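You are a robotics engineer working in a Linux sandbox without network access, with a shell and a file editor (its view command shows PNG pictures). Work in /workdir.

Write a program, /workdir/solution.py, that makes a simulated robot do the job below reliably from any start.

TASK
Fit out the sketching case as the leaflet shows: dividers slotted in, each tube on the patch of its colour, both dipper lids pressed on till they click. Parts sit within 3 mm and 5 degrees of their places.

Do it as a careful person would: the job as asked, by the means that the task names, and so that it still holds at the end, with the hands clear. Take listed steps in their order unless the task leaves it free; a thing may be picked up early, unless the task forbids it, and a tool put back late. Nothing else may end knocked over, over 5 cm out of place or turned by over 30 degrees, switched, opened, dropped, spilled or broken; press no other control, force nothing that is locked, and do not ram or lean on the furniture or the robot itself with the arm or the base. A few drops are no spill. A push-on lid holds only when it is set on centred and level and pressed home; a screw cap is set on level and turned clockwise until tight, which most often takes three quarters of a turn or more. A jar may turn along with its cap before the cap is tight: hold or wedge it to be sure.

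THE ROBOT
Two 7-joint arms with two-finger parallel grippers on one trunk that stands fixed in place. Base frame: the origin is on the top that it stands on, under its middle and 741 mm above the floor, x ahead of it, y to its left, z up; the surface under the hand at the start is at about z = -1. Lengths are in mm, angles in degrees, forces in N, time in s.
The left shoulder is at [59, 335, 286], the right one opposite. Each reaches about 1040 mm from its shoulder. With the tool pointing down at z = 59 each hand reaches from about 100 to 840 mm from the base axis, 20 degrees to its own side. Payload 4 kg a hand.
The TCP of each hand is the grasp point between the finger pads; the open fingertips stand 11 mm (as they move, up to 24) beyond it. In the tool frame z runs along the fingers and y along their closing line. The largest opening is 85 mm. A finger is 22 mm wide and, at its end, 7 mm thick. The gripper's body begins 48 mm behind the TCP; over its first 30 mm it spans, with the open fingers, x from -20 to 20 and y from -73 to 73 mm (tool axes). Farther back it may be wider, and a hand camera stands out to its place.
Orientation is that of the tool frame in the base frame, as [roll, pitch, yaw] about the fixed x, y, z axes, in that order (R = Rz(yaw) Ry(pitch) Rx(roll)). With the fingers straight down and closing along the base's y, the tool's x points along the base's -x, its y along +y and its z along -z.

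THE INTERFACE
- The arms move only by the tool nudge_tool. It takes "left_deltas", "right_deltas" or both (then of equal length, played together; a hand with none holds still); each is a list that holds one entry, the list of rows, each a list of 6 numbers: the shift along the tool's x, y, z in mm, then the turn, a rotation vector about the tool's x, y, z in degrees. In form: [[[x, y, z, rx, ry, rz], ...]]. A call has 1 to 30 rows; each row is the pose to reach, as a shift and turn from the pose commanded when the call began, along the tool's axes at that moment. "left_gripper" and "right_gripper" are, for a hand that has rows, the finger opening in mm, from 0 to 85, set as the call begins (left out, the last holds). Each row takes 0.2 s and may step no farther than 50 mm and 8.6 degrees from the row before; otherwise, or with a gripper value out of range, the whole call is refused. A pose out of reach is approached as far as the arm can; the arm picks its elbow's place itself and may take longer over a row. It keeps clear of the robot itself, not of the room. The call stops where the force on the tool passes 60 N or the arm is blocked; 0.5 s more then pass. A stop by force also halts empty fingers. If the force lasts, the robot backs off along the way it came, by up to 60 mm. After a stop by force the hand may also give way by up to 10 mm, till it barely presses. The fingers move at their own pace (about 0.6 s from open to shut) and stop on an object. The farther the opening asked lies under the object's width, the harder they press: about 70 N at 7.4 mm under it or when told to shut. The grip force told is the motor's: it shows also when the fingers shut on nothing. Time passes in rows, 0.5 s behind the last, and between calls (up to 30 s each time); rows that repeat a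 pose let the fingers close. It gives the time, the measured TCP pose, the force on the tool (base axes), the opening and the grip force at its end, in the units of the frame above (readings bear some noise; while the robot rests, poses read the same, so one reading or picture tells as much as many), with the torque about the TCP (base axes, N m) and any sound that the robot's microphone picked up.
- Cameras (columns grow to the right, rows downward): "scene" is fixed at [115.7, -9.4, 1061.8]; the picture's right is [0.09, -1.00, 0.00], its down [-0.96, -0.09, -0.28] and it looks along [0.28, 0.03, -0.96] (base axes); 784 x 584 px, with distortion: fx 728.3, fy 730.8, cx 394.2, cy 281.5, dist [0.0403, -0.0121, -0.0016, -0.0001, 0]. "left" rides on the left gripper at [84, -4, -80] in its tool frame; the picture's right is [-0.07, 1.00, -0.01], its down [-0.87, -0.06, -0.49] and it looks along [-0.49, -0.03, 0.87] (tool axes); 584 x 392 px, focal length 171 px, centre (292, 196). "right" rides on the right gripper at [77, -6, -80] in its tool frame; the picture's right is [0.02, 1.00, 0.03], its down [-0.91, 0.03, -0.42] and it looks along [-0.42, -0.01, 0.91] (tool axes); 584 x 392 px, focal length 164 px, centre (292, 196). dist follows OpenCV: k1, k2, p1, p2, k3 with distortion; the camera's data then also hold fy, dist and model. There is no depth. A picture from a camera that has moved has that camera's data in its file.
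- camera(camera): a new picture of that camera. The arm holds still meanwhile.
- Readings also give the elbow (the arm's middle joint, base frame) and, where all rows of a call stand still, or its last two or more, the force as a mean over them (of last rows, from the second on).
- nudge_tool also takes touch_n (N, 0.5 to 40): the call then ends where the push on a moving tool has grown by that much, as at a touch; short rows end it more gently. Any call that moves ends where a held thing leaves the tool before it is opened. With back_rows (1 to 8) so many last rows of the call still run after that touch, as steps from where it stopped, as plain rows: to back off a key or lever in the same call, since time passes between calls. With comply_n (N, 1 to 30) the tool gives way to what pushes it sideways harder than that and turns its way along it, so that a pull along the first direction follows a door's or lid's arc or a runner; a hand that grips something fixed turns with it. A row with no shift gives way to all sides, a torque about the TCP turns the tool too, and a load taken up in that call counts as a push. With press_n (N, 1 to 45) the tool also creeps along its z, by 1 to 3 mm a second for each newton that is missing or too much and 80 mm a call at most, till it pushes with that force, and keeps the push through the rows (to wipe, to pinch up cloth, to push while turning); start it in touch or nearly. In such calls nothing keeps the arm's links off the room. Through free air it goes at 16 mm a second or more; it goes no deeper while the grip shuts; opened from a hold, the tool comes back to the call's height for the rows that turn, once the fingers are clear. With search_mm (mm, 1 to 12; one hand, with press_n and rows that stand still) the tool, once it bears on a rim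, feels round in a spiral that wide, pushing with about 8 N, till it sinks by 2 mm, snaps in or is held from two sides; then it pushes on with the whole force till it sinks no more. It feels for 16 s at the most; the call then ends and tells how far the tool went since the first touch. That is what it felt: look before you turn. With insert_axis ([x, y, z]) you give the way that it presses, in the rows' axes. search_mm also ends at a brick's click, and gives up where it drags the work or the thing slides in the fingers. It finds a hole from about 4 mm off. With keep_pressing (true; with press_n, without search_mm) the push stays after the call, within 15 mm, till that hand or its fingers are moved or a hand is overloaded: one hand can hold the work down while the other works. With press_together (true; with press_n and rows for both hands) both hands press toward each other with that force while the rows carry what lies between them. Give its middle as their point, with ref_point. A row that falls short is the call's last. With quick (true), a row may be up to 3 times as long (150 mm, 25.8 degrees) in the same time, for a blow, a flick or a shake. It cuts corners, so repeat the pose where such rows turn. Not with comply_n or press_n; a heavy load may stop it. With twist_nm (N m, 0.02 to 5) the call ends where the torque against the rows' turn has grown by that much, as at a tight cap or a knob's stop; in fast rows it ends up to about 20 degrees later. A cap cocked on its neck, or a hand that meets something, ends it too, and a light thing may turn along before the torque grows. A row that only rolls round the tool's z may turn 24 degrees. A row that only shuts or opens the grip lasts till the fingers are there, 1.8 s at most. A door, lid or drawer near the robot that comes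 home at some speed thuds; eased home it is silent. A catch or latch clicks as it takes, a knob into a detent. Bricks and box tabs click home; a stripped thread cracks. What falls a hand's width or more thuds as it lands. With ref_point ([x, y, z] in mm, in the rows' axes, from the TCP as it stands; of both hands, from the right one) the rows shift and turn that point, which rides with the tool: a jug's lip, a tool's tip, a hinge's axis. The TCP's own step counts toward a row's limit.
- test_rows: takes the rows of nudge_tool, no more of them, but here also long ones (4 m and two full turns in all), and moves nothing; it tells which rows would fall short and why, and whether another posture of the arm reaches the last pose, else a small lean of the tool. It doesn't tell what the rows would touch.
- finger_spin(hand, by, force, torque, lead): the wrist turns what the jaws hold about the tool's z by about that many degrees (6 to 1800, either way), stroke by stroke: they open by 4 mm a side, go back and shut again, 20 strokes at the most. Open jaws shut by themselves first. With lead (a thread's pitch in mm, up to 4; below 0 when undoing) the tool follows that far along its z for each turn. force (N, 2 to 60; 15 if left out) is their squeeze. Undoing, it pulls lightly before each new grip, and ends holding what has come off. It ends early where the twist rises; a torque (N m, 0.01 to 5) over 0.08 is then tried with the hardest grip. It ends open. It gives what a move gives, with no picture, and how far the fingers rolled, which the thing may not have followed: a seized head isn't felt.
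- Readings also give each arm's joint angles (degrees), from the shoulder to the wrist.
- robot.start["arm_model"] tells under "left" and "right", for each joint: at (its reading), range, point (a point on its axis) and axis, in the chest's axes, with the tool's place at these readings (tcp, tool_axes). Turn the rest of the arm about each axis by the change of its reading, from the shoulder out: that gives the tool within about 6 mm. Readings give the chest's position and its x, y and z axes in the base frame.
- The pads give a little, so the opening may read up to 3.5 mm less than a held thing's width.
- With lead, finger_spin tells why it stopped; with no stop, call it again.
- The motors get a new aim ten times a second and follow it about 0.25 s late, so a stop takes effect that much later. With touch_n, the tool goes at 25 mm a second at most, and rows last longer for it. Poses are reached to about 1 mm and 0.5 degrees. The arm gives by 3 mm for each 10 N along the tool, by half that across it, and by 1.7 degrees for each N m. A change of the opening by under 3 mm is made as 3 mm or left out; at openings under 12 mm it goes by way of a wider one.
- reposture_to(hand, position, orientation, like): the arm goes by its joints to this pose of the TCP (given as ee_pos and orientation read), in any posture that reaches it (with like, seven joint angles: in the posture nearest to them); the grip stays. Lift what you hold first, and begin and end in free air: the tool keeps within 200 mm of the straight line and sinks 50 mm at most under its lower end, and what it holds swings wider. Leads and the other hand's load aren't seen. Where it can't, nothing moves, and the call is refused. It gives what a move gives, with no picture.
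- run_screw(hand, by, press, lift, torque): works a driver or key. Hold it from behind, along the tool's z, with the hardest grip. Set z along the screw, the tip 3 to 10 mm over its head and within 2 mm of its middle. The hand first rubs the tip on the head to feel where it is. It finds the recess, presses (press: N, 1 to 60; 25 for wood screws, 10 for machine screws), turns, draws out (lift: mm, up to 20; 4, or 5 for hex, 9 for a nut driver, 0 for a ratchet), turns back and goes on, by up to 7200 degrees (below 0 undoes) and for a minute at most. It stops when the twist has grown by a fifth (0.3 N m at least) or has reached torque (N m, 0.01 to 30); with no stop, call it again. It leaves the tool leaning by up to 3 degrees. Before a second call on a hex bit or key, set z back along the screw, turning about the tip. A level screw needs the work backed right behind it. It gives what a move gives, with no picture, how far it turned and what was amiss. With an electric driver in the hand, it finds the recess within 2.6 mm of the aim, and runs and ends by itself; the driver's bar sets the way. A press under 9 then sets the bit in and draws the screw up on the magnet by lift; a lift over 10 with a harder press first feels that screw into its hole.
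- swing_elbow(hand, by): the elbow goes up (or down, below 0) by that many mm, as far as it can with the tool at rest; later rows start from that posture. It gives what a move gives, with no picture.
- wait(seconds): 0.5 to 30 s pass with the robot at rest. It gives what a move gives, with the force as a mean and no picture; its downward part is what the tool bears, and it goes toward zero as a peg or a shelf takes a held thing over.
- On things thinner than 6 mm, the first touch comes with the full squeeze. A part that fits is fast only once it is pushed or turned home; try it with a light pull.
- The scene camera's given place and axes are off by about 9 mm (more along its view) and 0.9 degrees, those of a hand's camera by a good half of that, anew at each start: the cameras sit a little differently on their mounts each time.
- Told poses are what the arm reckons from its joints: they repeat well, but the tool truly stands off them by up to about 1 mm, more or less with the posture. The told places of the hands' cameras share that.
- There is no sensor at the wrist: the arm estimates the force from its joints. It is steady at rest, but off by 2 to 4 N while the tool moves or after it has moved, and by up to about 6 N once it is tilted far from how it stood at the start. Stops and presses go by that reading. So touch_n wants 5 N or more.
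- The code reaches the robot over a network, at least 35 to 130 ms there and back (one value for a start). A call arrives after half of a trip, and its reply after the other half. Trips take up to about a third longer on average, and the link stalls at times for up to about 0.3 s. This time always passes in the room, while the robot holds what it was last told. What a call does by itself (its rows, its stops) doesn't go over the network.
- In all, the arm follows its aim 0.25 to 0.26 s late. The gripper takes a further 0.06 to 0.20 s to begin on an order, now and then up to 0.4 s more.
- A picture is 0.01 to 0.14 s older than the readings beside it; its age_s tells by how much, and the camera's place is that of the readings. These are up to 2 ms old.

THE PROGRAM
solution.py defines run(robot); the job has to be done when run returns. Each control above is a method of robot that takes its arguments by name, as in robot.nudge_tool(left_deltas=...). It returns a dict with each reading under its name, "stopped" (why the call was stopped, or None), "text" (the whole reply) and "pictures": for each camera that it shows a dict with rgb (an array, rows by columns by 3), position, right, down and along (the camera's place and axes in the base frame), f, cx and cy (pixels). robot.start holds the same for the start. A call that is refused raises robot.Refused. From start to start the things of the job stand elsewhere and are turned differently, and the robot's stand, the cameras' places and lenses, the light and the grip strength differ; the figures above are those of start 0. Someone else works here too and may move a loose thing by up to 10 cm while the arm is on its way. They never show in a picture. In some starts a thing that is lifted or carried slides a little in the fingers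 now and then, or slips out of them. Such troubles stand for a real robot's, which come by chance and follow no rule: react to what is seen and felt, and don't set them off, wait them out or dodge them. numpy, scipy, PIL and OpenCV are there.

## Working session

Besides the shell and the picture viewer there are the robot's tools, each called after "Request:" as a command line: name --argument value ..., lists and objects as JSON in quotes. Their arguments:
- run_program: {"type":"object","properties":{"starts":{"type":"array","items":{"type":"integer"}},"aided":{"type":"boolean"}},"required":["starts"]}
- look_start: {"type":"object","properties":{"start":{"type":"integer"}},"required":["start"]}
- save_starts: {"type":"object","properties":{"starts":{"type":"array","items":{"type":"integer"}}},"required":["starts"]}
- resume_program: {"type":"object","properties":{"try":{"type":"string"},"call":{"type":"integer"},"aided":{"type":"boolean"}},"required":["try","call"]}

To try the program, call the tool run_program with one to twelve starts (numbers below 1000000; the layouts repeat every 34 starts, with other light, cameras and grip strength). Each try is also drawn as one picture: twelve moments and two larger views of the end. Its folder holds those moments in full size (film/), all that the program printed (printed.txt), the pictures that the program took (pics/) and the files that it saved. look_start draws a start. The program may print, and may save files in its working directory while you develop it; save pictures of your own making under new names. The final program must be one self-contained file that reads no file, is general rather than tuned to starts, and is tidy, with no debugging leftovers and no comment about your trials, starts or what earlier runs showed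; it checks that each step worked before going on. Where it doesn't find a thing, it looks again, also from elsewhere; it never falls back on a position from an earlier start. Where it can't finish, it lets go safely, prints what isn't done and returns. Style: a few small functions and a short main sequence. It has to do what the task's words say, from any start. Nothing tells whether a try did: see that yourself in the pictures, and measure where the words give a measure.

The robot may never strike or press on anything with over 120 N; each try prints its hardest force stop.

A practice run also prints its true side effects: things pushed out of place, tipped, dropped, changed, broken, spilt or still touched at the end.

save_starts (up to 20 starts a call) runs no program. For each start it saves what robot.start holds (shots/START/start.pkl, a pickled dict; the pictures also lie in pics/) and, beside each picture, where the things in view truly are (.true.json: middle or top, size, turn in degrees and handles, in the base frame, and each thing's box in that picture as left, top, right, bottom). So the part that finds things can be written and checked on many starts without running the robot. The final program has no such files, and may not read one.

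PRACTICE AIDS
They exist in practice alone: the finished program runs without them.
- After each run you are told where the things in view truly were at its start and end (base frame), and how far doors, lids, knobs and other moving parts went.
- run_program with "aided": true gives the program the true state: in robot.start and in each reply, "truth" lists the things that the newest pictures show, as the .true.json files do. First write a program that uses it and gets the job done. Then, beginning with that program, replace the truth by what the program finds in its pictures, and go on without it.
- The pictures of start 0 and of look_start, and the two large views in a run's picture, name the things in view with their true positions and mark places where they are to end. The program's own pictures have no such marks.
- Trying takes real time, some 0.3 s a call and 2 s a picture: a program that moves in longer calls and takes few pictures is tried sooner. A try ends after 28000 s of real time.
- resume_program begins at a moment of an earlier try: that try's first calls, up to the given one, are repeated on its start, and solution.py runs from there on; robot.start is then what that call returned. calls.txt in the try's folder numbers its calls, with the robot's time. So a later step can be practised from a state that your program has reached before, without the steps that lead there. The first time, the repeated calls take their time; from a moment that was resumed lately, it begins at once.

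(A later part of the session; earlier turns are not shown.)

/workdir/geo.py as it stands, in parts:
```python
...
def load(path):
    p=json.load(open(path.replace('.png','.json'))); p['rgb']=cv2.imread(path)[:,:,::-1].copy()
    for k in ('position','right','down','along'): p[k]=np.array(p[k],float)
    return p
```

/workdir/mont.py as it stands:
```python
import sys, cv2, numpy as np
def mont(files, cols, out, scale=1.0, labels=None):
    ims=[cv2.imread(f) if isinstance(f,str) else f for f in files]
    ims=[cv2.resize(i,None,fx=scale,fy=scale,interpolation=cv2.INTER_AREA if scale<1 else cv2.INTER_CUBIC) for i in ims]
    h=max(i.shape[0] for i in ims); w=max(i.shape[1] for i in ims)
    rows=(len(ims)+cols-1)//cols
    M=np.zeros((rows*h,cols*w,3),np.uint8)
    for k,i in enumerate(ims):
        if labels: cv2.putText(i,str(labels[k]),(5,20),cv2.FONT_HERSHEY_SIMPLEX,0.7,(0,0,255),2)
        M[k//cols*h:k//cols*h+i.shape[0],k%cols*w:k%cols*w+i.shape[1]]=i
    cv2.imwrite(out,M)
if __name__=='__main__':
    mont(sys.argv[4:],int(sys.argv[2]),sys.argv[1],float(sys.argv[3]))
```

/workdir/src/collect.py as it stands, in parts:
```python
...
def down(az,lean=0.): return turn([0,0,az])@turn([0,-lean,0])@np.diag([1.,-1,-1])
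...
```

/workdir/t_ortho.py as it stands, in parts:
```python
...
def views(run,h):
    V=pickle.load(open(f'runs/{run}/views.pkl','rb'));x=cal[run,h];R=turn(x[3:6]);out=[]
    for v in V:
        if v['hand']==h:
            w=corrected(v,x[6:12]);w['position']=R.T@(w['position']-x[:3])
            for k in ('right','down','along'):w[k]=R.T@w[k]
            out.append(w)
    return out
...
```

View /workdir/v/a.jpg

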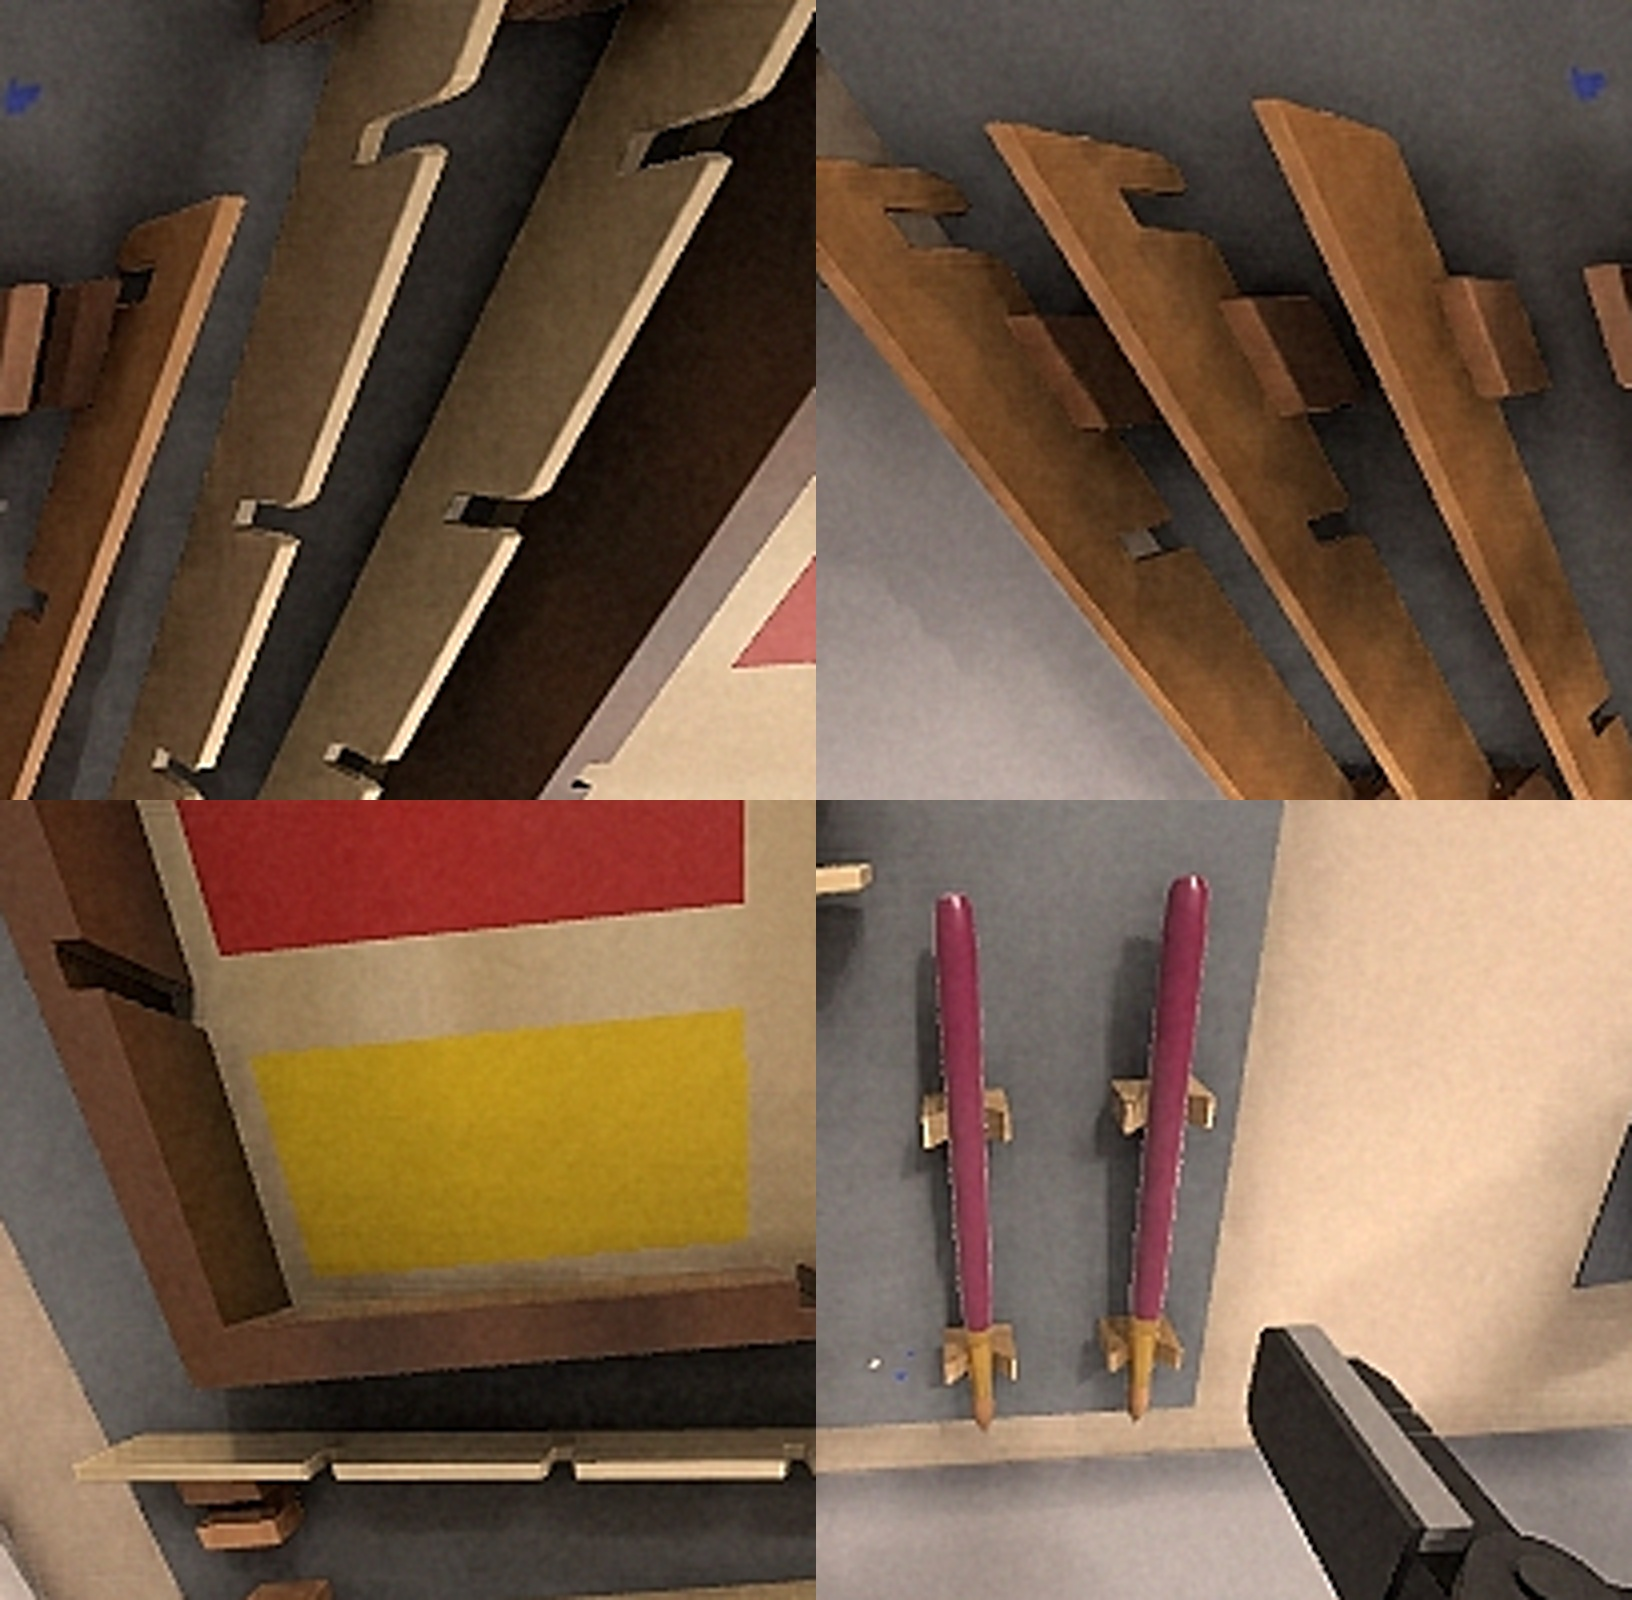

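```bash
mkdir -p /workdir/src && cd /workdir && cat > src/a_geometry.py <<'E'
"""Fit out the sketching case.

Every part is found by fitting its shape to the edges in the hand cameras' pictures. It is
looked at again before it is gripped, in the fingers, and once it has been set down.
Lengths are in mm, angles in degrees; a pose is a 4 x 4 matrix.
"""
import itertools

import cv2
import numpy as np
from scipy.spatial import ConvexHull
from scipy.spatial.transform import Rotation

UP = np.array([0., 0., 1.])


class Trouble(Exception):
    """A step did not work out; the message tells what was seen or felt."""


# ---------------------------------------------------------------- geometry

def shift(x=0., y=0., z=0.):
    pose = np.eye(4)
    pose[:3, 3] = x, y, z
    return pose


def turn(x=0., y=0., z=0.):
    pose = np.eye(4)
    pose[:3, :3] = cv2.Rodrigues(np.radians([x, y, z], dtype=float))[0]
    return pose


def rotvec(pose):
    return Rotation.from_matrix(pose[:3, :3]).as_rotvec(degrees=True)


def inverse(pose):
    return np.linalg.inv(pose)


def moved(pose, points):
    return np.asarray(points, float) @ pose[:3, :3].T + pose[:3, 3]


def norm(vectors):
    return np.linalg.norm(vectors, axis=-1)


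def unit(vectors):
    return vectors / np.maximum(norm(vectors), 1e-9)[..., None]


def heading(vector):
    return np.degrees(np.arctan2(vector[1], vector[0]))


def wrap(angle):
    return (angle + 180) % 360 - 180


def ramp(value, zero, one):
    return np.clip((value - zero) / (one - zero), 0, 1)


def swing(a, b):
    """The least turn that takes direction a to direction b, as a rotation vector."""
    axis = np.cross(a, b)
    return unit(axis) * np.degrees(np.arctan2(norm(axis), np.dot(a, b)))


def box(xs, ys, zs):
    return np.array(list(itertools.product(xs, ys, zs)), float)


def lathe(*rings, sides=24):
    """Corners of a body round the z axis, from rings of (z, radius) or (z, radius in x, radius in y)."""
    angles = np.linspace(0, 2 * np.pi, sides, endpoint=False)
    return np.array([[ring[1] * np.cos(a), ring[-1] * np.sin(a), ring[0]] for ring in rings for a in angles])


class Shape:
    """A union of convex solids, each given as (colour, corners), with sample points on their edges."""

    def __init__(self, solids, scale=1.):
        self.colours = [colour for colour, _ in solids]
        self.hulls = [ConvexHull(scale * np.array(corners)) for _, corners in solids]
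        faces = [np.unique(hull.equations.round(6), axis=0) for hull in self.hulls]
        self.faces = np.vstack(faces)
        self.first_faces = np.cumsum([0] + [len(f) for f in faces[:-1]])
        self.corners = np.vstack([hull.points for hull in self.hulls])
        samples = [(k, *sample) for k, hull in enumerate(self.hulls) for sample in self.edge_samples(hull)]
        owner, points, along, sides, spacing = map(np.array, zip(*samples))
        keep = ((self.distances(points) < .02).sum(1) == 1) & np.array([bool(c) for c in self.colours])[owner]
        self.owner, self.points, self.along, self.sides, self.spacing = (
            a[keep] for a in (owner, points, along, sides, spacing))
        self.sharp = (self.sides[:, 0] * self.sides[:, 1]).sum(1) < .6

    @staticmethod
    def edge_samples(hull):
        for face, k in zip(*np.nonzero(hull.neighbors > np.arange(len(hull.simplices))[:, None])):
            sides = hull.equations[[face, hull.neighbors[face, k]], :3]
            if sides[0] @ sides[1] < .99999:
                a, b = hull.points[np.delete(hull.simplices[face], k)]
                count = int(np.ceil(norm(b - a) ** .65))
                for part in (np.arange(count) + .5) / count:
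                    yield a + (b - a) * part, unit(b - a), sides, norm(b - a) / count

    def distances(self, points):
        """About how far each point lies outside each solid."""
        return np.maximum.reduceat(points @ self.faces[:, :3].T + self.faces[:, 3], self.first_faces, 1)

    def hides(self, eye, points, margin=-.05):
        """Whether the line of sight to each point passes through a solid, grown by the margin."""
        a = self.faces[:, :3] @ eye + self.faces[:, 3] - margin
        b = points @ self.faces[:, :3].T + self.faces[:, 3] - margin
        crossing = a / np.where(a == b, 1e-9, a - b)
        enter = np.maximum.reduceat(np.where(a > 0, np.where(b > 0, 2, crossing), 0), self.first_faces, 1)
        leave = np.minimum.reduceat(np.where((a <= 0) & (b > 0), crossing, 1), self.first_faces, 1)
        return (enter < leave).any(1)


class Thing:
    """A shape at a pose in the base frame."""

    def __init__(self, shape, pose):
        self.shape, self.pose = shape, pose

    @property
    def position(self):
        return self.pose[:3, 3]

    def distance(self, points):
        return self.shape.distances(moved(inverse(self.pose), points)).min(1)

    def hides(self, eye, points, margin=-.05):
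        back = inverse(self.pose)
        return self.shape.hides(moved(back, eye), moved(back, points), margin)


E
cat > src/b_vision.py <<'E'
# ---------------------------------------------------------------- pictures

HUES = {  # hue, its tolerance, least saturation, greatest saturation
    'yellow': (50, 12, .5, 1), 'red': (0, 14, .45, 1), 'blue': (232, 22, .35, 1), 'green': (125, 28, .3, 1),
    'pink': (335, 20, .15, .65), 'teal': (180, 22, .3, 1), 'orange': (34, 12, .5, 1), 'maroon': (335, 22, .35, 1),
    'birch': (40, 16, .12, .55), 'beech': (27, 12, .36, 1), 'walnut': (18, 20, .25, 1), 'brass': (37, 14, .42, 1)}
PAD = Shape([(None, box([-12, 12], [-8.5, 8.5], [-60, 1]))])
PALM = Shape([(None, box([-21, 21], [-80, 80], [-140, -36]))])


def fingertip(opening):
    """How far the fingertips stand beyond the TCP."""
    return 24 - 13 * ((opening - 9) / 76) ** 2


def likeness(rgb, colour):
    """How well pixels match a named colour, from 0 to 1."""
    hsv = cv2.cvtColor(np.float32(rgb).reshape(1, -1, 3), cv2.COLOR_RGB2HSV).reshape(rgb.shape)
    hue, saturation, value = np.moveaxis(hsv, -1, 0)
    if colour == 'black':
        return ramp(value, 105, 65) * ramp(saturation * value, 32, 16)
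    if colour == 'white':
        return ramp(value, 110, 170) * ramp(saturation, .24, .12)
    if colour == 'steel':
        return ramp(saturation * value, 50, 25)
    middle, spread, least, most = HUES[colour]
    return (ramp(abs(wrap(hue - middle)), 1.5 * spread, .7 * spread) * ramp(value, 12, 30)
            * ramp(saturation, least - .08, least + .08) * ramp(saturation, most + .16, most))


class View:
    """A picture of a hand camera, with the place it was taken from and the things that block it."""

    def __init__(self, picture, tool, opening, lens):
        self.lens, self.tool = lens, tool
        self.rgb = cv2.GaussianBlur(np.float32(picture['rgb']), (0, 0), .7)
        self.focal, self.centre = picture['f'], np.array([picture['cx'], picture['cy']]) - .5
        self.told = shift(*picture['position'])
        self.told[:3, :3] = np.transpose([picture['right'], picture['down'], picture['along']])
        tips = tool @ shift(z=fingertip(opening))
        self.blockers = [Thing(PALM, tips)] + [Thing(PAD, tips @ shift(y=side * (opening / 2 + 7.5)))
                                               for side in (-1, 1)]

    @property
    def pose(self):
        return self.told @ self.lens.mount

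    def project(self, points):
        local = moved(inverse(self.pose), points)
        return local[..., :2] / np.maximum(local[..., 2:], 1e-3) * self.focal + self.centre

    def sees(self, points, others=()):
        pixels = self.project(points)
        seen = ((pixels > 3) & (pixels < np.array(self.rgb.shape[1::-1]) - 4)).all(1)
        for thing in (*self.blockers, *others):
            seen[seen] = ~thing.hides(self.pose[:3, 3], points[seen], .6)
        return seen

    def colours(self, pixels):
        pixels = np.float32(np.clip(pixels, -9, 9999))
        rgb = cv2.remap(self.rgb, pixels, None, cv2.INTER_CUBIC, borderMode=cv2.BORDER_REPLICATE)
        return rgb.clip(0, 255) * self.lens.balance


class Lens:
    """What has been learnt about a hand camera: its offset from the told place, and its white balance."""

    def __init__(self):
        self.mount, self.balance = np.eye(4), np.ones(3, np.float32)


class Outline:
    """The edges of a thing that show in a view, each sample matched to the best edge near it in the picture."""

    def __init__(self, thing, view, reach, others=()):
        shape, eye = thing.shape, view.pose[:3, 3]
        facing = np.einsum('nkj,nj->nk', shape.sides, moved(inverse(thing.pose), eye) - shape.points) > 0
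        rim = facing[:, 0] != facing[:, 1]
        index = np.flatnonzero(rim | facing.all(1) & shape.sharp & (reach < 2.5))
        points = moved(thing.pose, shape.points[index])
        seen = view.sees(points, others) & ~thing.hides(eye, points)
        index, self.points, self.view = index[seen], points[seen], view
        self.index, self.rim, self.pixels = index, rim[index], view.project(self.points)
        step = view.project(moved(thing.pose, shape.points[index] + .1 * shape.along[index])) - self.pixels
        out = view.project(moved(thing.pose, shape.points[index] + .1 * shape.sides[index].sum(1))) - self.pixels
        self.across = unit(step)[:, ::-1] * [1, -1]
        self.across *= np.where((self.across * out).sum(1) < 0, -1, 1)[:, None]
        self.length = np.minimum(10 * norm(step) * shape.spacing[index], 2.) / 2
        self.offset = self.strength = self.match = np.zeros(len(index))
        if len(index):
            self.search(np.array(shape.colours)[shape.owner[index]], unit(step), reach)

    def search(self, colours, along, reach):
        offsets = np.arange(-reach - 2.5, reach + 2.6, .5)
        line = self.pixels[:, None] + offsets[:, None] * self.across[:, None]
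        before, middle, after = (self.view.colours(line + k * along[:, None]) for k in (-1, 0, 1))
        rgb = (before + middle + after) / 3
        like = np.zeros(rgb.shape[:2])
        for colour in set(colours):
            like[colours == colour] = likeness(rgb[colours == colour], colour)
        slope = norm(rgb[:, 4:-2] - rgb[:, 2:-4])
        left, peak, right = slope[:, :-2], slope[:, 1:-1], slope[:, 2:]
        clear = np.maximum(peak - .7 * norm(after - before)[:, 4:-4], 0) * (peak >= left) * (peak > right)
        strength = clear ** 2 / (clear ** 2 + 50)
        inside, outside, offsets = like[:, :-8], like[:, 8:], offsets[4:-4]
        fitting = np.where(self.rim[:, None], (.15 + inside) * (1.3 - outside), 1)
        merit = strength * clear ** .3 * fitting * np.exp(-.5 * (offsets / reach) ** 2)
        best = np.arange(len(merit)), merit.argmax(1)
        bend = np.minimum(left[best] - 2 * peak[best] + right[best], -1e-6)
        self.offset = offsets[best[1]] + np.clip(.25 * (left[best] - right[best]) / bend, -.25, .25)
        self.strength, self.match = strength[best], inside[best]

    def weights(self, tolerance):
        return self.length * self.strength * (.3 + .7 * self.match) / (1 + (self.offset / tolerance) ** 2)

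    def gradients(self):
        """Pixels across the edge for each mm that a sample point moves along the base's axes."""
        pose = self.view.pose
        local = moved(inverse(pose), self.points)
        inward = -(self.across * local[:, :2]).sum(1) / local[:, 2]
        return (np.c_[self.across, inward] * self.view.focal / local[:, 2:]) @ pose[:3, :3].T


def sensitivity(pose, points, gradients):
    """Pixels across each edge for a mm or degree that the points move along or about the pose's axes."""
    local = gradients @ pose[:3, :3]
    return np.c_[local, np.radians(np.cross(moved(inverse(pose), points), local))]


def nudged(pose, step):
    return pose @ shift(*step[:3]) @ turn(*step[3:6])


def difference(a, b):
    """The step that nudges pose a to pose b."""
    relative = inverse(a) @ b
    return np.r_[relative[:3, 3], rotvec(relative)]


def robust_step(rows, outlines, reach, drift, leeway):
    """The step that best explains the outlines' offsets, the unknowns being expected within their leeway."""
    offsets = np.concatenate([o.offset for o in outlines])
    trust = np.concatenate([o.weights(np.inf) for o in outlines])
    stiffness, step = 1 / np.square(leeway), np.zeros(len(leeway))
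    for tolerance in np.geomspace(reach / 1.5, max(reach / 6, .3), 5):
        weighted = rows.T * trust / (1 + ((offsets - rows @ step) / tolerance) ** 2) ** 2
        normal = weighted @ rows + np.diag(stiffness)
        step = np.linalg.solve(normal, weighted @ offsets - stiffness * drift)
    return step, np.sqrt(np.diag(inverse(normal)))


def fit(shape, pose, views, leeway, reaches=(6, 4, 3, 2, 1.5), others=()):
    """The thing near a pose that best fits the views, with the share of its outline that they bear out."""
    thing = Thing(shape, pose)
    for reach in reaches:
        outlines = [Outline(thing, view, reach, others) for view in views]
        rows = np.vstack([sensitivity(thing.pose, o.points, o.gradients()) for o in outlines])
        step, thing.doubt = robust_step(rows, outlines, reach, difference(pose, thing.pose), leeway)
        thing.pose = nudged(thing.pose, step)
    misfit = np.concatenate([o.offset for o in outlines]) - rows @ step
    length = np.concatenate([o.length * o.rim for o in outlines])
    borne = np.concatenate([o.weights(np.inf) * o.rim for o in outlines]) * ramp(abs(misfit), 1.2, .5)
    thing.support = borne.sum() / (length.sum() + 5)
    return thing


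def calibrate(solids, scale, pose, views, reaches, leeway):
    """Fit the case, its scale and the mount of the views' camera together."""
    lens, case = views[0].lens, Thing(Shape(solids, scale), pose)
    for reach in reaches:
        outlines = [Outline(case, view, reach) for view in views]
        rows = np.vstack([np.c_[sensitivity(case.pose, o.points, o.gradients()),
                                -sensitivity(o.view.pose, o.points, o.gradients()),
                                (o.gradients() * (o.points - case.position)).sum(1)] for o in outlines])
        drift = np.r_[difference(pose, case.pose), difference(np.eye(4), lens.mount), 0]
        step, _ = robust_step(rows, outlines, reach, drift, leeway)
        lens.mount, scale = nudged(lens.mount, step[6:]), scale * (1 + step[12])
        case = Thing(Shape(solids, scale), nudged(case.pose, step))
    return case, scale


E
cat > lib.py <<'E'
import pickle,glob,sys,time
from mont import mont
for f in sorted(glob.glob('/workdir/src/[a-z]_*.py')): exec(compile(open(f).read(),f,'exec'))
np.set_printoptions(suppress=True,precision=2,linewidth=200)
def data(s):
    f=sorted(glob.glob(f'/workdir/runs/0[01]*_start{s}/views.pkl'))[-1]
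    D=pickle.load(open(f,'rb'));D['lens']={h:Lens() for h in ('left','right')};D['V']=[]
    for v in D['views']:
        T=shift(*v['p']);T[:3,:3]=v['R'];w=View(v,T,v['w'],D['lens'][v['hand']]);w.tag=v['tag'];w.hand=v['hand'];D['V'].append(w)
    return D
STARTS=[0,1,2,3,4,5,6,7,8,9,10,11,12,13,19,24]
def draw(view,things,s=2,crop=None,reach=1.5,others=(),size=None):
    pts=[]
    for t in things:
        o=Outline(t,view,reach,others)
        pts+=[(p,(0,255,0) if st>.5 and abs(off)<.7 else (0,0,255)) for p,off,st in zip(o.pixels,o.offset,o.strength)]
    x0,y0,x1,y1=0,0,584,300
    if crop:
        c=view.project(things[0].position);x0,y0=int(c[0]-crop),int(c[1]-crop);x1,y1=x0+2*crop,y0+2*crop
    M=np.float32([[s,0,s*(.5-x0)-.5],[0,s,s*(.5-y0)-.5]])
    im=cv2.warpAffine((view.rgb*view.lens.balance).clip(0,255).astype(np.uint8)[:,:,::-1],M,(int(s*(x1-x0)),int(s*(y1-y0))),flags=cv2.INTER_CUBIC)
    for p,c in pts:
        q=np.round(M@[*p,1]).astype(int);cv2.circle(im,tuple(int(a) for a in q),1 if s>2.5 else 0,c,-1)
    return im
def plane(v,T,ra,rb,res,tick=10,gain=1.):
    A=np.arange(*ra,res);B=np.arange(*rb,res);AA,BB=np.meshgrid(A,B)
    P=moved(T,np.stack([AA,BB,0*AA],-1))
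    vs=v if isinstance(v,list) else [v]
    im=np.mean([w.colours(w.project(P)) for w in vs],0)
    im=(im*gain).clip(0,255).astype(np.uint8)[:,:,::-1].copy()
    if not tick: return im
    for t in range(int(np.ceil(ra[0]/tick))*tick,int(ra[1]),tick):
        u=int(round((t-ra[0])/res));cv2.putText(im,str(t),(u-10,12),0,.35,(0,255,255))
        for t2 in range(int(np.ceil(rb[0]/tick))*tick,int(rb[1]),tick): cv2.circle(im,(u,int(round((t2-rb[0])/res))),1,(255,255,0),-1)
    for t in range(int(np.ceil(rb[0]/tick))*tick,int(rb[1]),tick):
        u=int(round((t-rb[0])/res));cv2.putText(im,str(t),(2,u+4),0,.35,(0,255,255))
    return im
E
cat > t1.py <<'E'
from lib import *
PAT=[(c,box([-46.3,46.3],[52.56*(2-k)-18.95,52.56*(2-k)+18.95],[-.04,0])) for k,c in enumerate(['yellow','red','blue','green'])]
out={}
for s in STARTS:
    D=data(s)
    for h in ('left','right'):
        vs=[v for v in D['V'] if v.hand==h and v.tag=='cal']
        T=shift(*D['C'])@turn(z=D['yaw'])@shift(55,0,4)
        t=time.time()
        case,sc=calibrate(PAT,1,T,vs,(20,14,10,6),[30,30,15,.01,.01,5,4,4,6,.5,.5,.5,.002])
        case,sc=calibrate(PAT,sc,case.pose,vs,(4,3,2,1.5,1.5),[30,30,15,.3,.3,5,8,8,12,1,1,1,.1])
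        f=fit(case.shape,case.pose,vs,[1]*6,(1.5,))
        w=np.median([np.median(v.colours(v.project(moved(case.pose,sc*box(np.linspace(-40,30,8),[-95,-100,-105],[0])))[None])[0],0) for v in vs],0)
        print(s,h[0],len(vs),case.position,rotvec(case.pose@turn(z=-D['yaw'])),'%.4f'%sc,difference(np.eye(4),vs[0].lens.mount),'%.2f'%f.support,w.round())
        out[s,h]=(case.pose,sc,vs[0].lens.mount,w)
print(time.time()-t)
pickle.dump(out,open('cal1.pkl','wb'))
E
python3 t1.py
```

```text
0 l 6 [456.53  -0.99  16.33] [-0.1  -0.06  0.64] 1.0011 [ 1.75  1.29  9.91 -0.21  0.51 -0.23] 0.95 [197. 181. 167.]
0 r 6 [456.69  -0.24  16.61] [-0.07 -0.01  0.6 ] 0.9958 [-3.41 -1.6   8.94  0.28 -0.07 -0.29] 0.94 [208. 198. 176.]
1 l 6 [514.11  76.66   5.59] [-0.21 -0.06  1.14] 0.9726 [  4.71   0.2  -11.01   0.01   0.15  -0.1 ] 0.97 [179. 169. 171.]
1 r 6 [513.8   76.91   7.24] [-0.11  0.03  0.63] 0.9718 [ 0.61 -2.72  6.42  0.07  0.08 -0.12] 0.94 [200. 199. 199.]
2 l 6 [481.49  -0.79  15.46] [-0.07  0.07 -0.83] 1.0273 [-2.17 -3.18  0.55 -0.07 -0.25 -0.02] 0.92 [185. 175. 168.]
2 r 6 [480.72  -0.11  15.54] [-0.05 -0.01 -1.5 ] 1.0243 [-1.77  1.32 12.    0.49 -0.    0.58] 0.89 [142. 151. 144.]
3 l 6 [502.    86.71  12.96] [-0.05 -0.06  0.1 ] 1.0175 [  3.01  -3.01 -10.85  -0.08  -0.17   0.17] 0.88 [191. 165. 165.]
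3 r 6 [502.95  87.24  13.67] [-0.06  0.01  0.37] 1.0188 [-1.65 -2.45 -2.03 -0.16 -0.7  -0.21] 0.93 [204. 184. 182.]
4 l 6 [573.76  57.57  11.81] [-0.2  -0.11 -0.36] 0.9849 [-3.1  -1.91  3.05  0.06 -0.08  0.29] 0.92 [153. 144. 137.]
4 r 6 [573.07  58.02  11.89] [-0.07 -0.04  0.51] 0.9864 [ 1.06 -2.56  0.85  0.26 -0.05 -0.43] 0.95 [174. 160. 162.]
5 l 6 [483.41  59.53   9.34] [-0.04 -0.06 -0.53] 1.0341 [ 0.78 -1.95  0.15  0.23 -0.31 -0.28] 0.94 [190. 165. 165.]
5 r 6 [483.7   59.75  10.11] [-0.06 -0.1   0.11] 1.0339 [ 1.76 -1.46  3.66  0.01  0.15 -0.02] 0.94 [206. 192. 154.]
6 l 6 [513.75 -27.74   9.61] [0.02 0.01 0.17] 1.0346 [-4.96 -3.94  5.18  0.11  0.16 -0.12] 0.92 [217. 191. 181.]
6 r 6 [513.45 -27.46  10.84] [ 0.14 -0.1   0.04] 1.0224 [-1.75  6.82  6.47 -0.12  0.29  0.04] 0.92 [164. 165. 154.]
7 l 6 [536.22  21.11  11.98] [-0.06 -0.07 -0.26] 0.9919 [ 1.78  1.92  7.5   0.16 -0.01  0.25] 0.94 [185. 171. 151.]
7 r 6 [535.96  21.25  12.69] [-0.06 -0.02 -0.53] 0.9906 [-2.72 -5.13  4.01 -0.28 -0.48  0.82] 0.94 [155. 156. 131.]
8 l 6 [443.72  -1.5   12.53] [ 0.03  0.1  -0.28] 0.9851 [ 3.26 -0.5   8.16  0.22 -0.52  0.46] 0.96 [183. 180. 168.]
8 r 6 [443.42  -1.96  12.8 ] [-0.01 -0.03 -0.21] 0.9857 [ -0.14  -0.63 -10.9    0.4   -0.15   0.03] 0.91 [169. 157. 139.]
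9 l 6 [528.46  28.96  11.13] [-0.03  0.01  0.71] 0.9860 [-0.19  2.01 -2.91  0.23 -0.18 -0.1 ] 0.93 [162. 156. 139.]
9 r 6 [528.91  29.36  10.91] [-0.14 -0.06  1.12] 0.9893 [ 8.18 -0.47  3.09  0.14  0.47 -0.98] 0.94 [151. 141. 136.]
10 l 6 [395.16  64.25  13.33] [-0.03  0.12  0.08] 0.9636 [ 1.49  2.76 -6.24 -0.83  0.23 -0.39] 0.86 [169. 159. 156.]
10 r 6 [395.42  63.05  12.27] [-0.09  0.03 -0.73] 0.9826 [-0.2  -3.42 -2.37  0.48 -0.36  0.06] 0.88 [161. 141. 134.]
11 l 6 [407.66  60.89  16.97] [0.09 0.16 0.33] 0.9920 [-1.1  -3.73  0.06  0.75  0.52  0.3 ] 0.89 [153. 169. 166.]
11 r 6 [409.1   60.69  16.44] [-0.02 -0.09  0.64] 1.0003 [ 3.44 -0.07 -8.17 -0.18  0.43 -0.1 ] 0.95 [176. 168. 163.]
12 l 6 [438.38  71.99  14.36] [-0.02  0.02 -0.54] 0.9753 [ 4.87 -0.33 12.11 -0.3   0.4   0.57] 0.94 [186. 193. 172.]
12 r 6 [437.94  71.86  14.16] [-0.05  0.12 -0.28] 0.9702 [-5.47 -1.59  4.68 -0.33 -0.16  0.16] 0.88 [222. 202. 169.]
13 l 6 [499.14  34.1   16.57] [-0.19  0.03  0.34] 1.0156 [ 5.8   4.27  5.8   0.51 -0.38  0.21] 0.96 [202. 198. 202.]
13 r 6 [498.45  34.19  16.4 ] [-0.16  0.04  0.39] 1.0105 [ 0.14  4.26 -6.58 -0.11 -0.22 -0.15] 0.96 [212. 209. 195.]
19 l 6 [471.46 -53.14  14.19] [0.07 0.   0.6 ] 1.0295 [-4.14  1.47 -6.23  0.23  0.46  0.16] 0.94 [170. 169. 172.]
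19 r 6 [471.38 -52.49  14.35] [ 0.09 -0.09  0.58] 1.0270 [-2.55 -1.1   0.51 -0.23 -0.35  0.25] 0.92 [158. 163. 144.]
24 l 6 [498.99   0.68  11.7 ] [-0.02  0.16 -1.22] 1.0402 [-4.81  1.11 -0.02  0.13  0.23  0.09] 0.94 [240. 236. 220.]
24 r 6 [498.65   1.16  12.57] [-0.06 -0.01 -0.55] 1.0420 [-1.6  -3.96  3.24 -0.36  0.11 -0.27] 0.91 [227. 216. 209.]
0.2805821895599365
```

```bash
cd /workdir && cat >> lib.py <<'E'
def caldata(s,f='cal1.pkl'):
    D=data(s);cal=pickle.load(open('/workdir/'+f,'rb'));D['case']={};D['sc']={}
    for h in ('left','right'):
        T,sc,m,w=cal[s,h];D['lens'][h].mount=m;D['lens'][h].balance=np.float32(np.array([185,180,170])/w);D['case'][h]=T;D['sc'][h]=sc
    D['rack'],D['loose']=('left','right') if abs(D['yaw'])<90 else ('right','left')
    return D
E
cat > t2.py <<'E'
from lib import *
D=caldata(0);T=D['case']['left']
ims=[draw(v,[],1.1) for v in D['V'] if v.tag=='cal']
mont(ims,3,'v/a.jpg',labels=[i for i,v in enumerate(D['V']) if v.tag=='cal'])
vs=[v for v in D['V'] if v.tag=='cal' and v.hand=='left']
mont([plane(vs,T@shift(z=z),(-195,75),(-150,150),.3,20,1.3) for z in (26,29)],2,'v/b.jpg')
E
python3 t2.py
```

```text
(no output)
```

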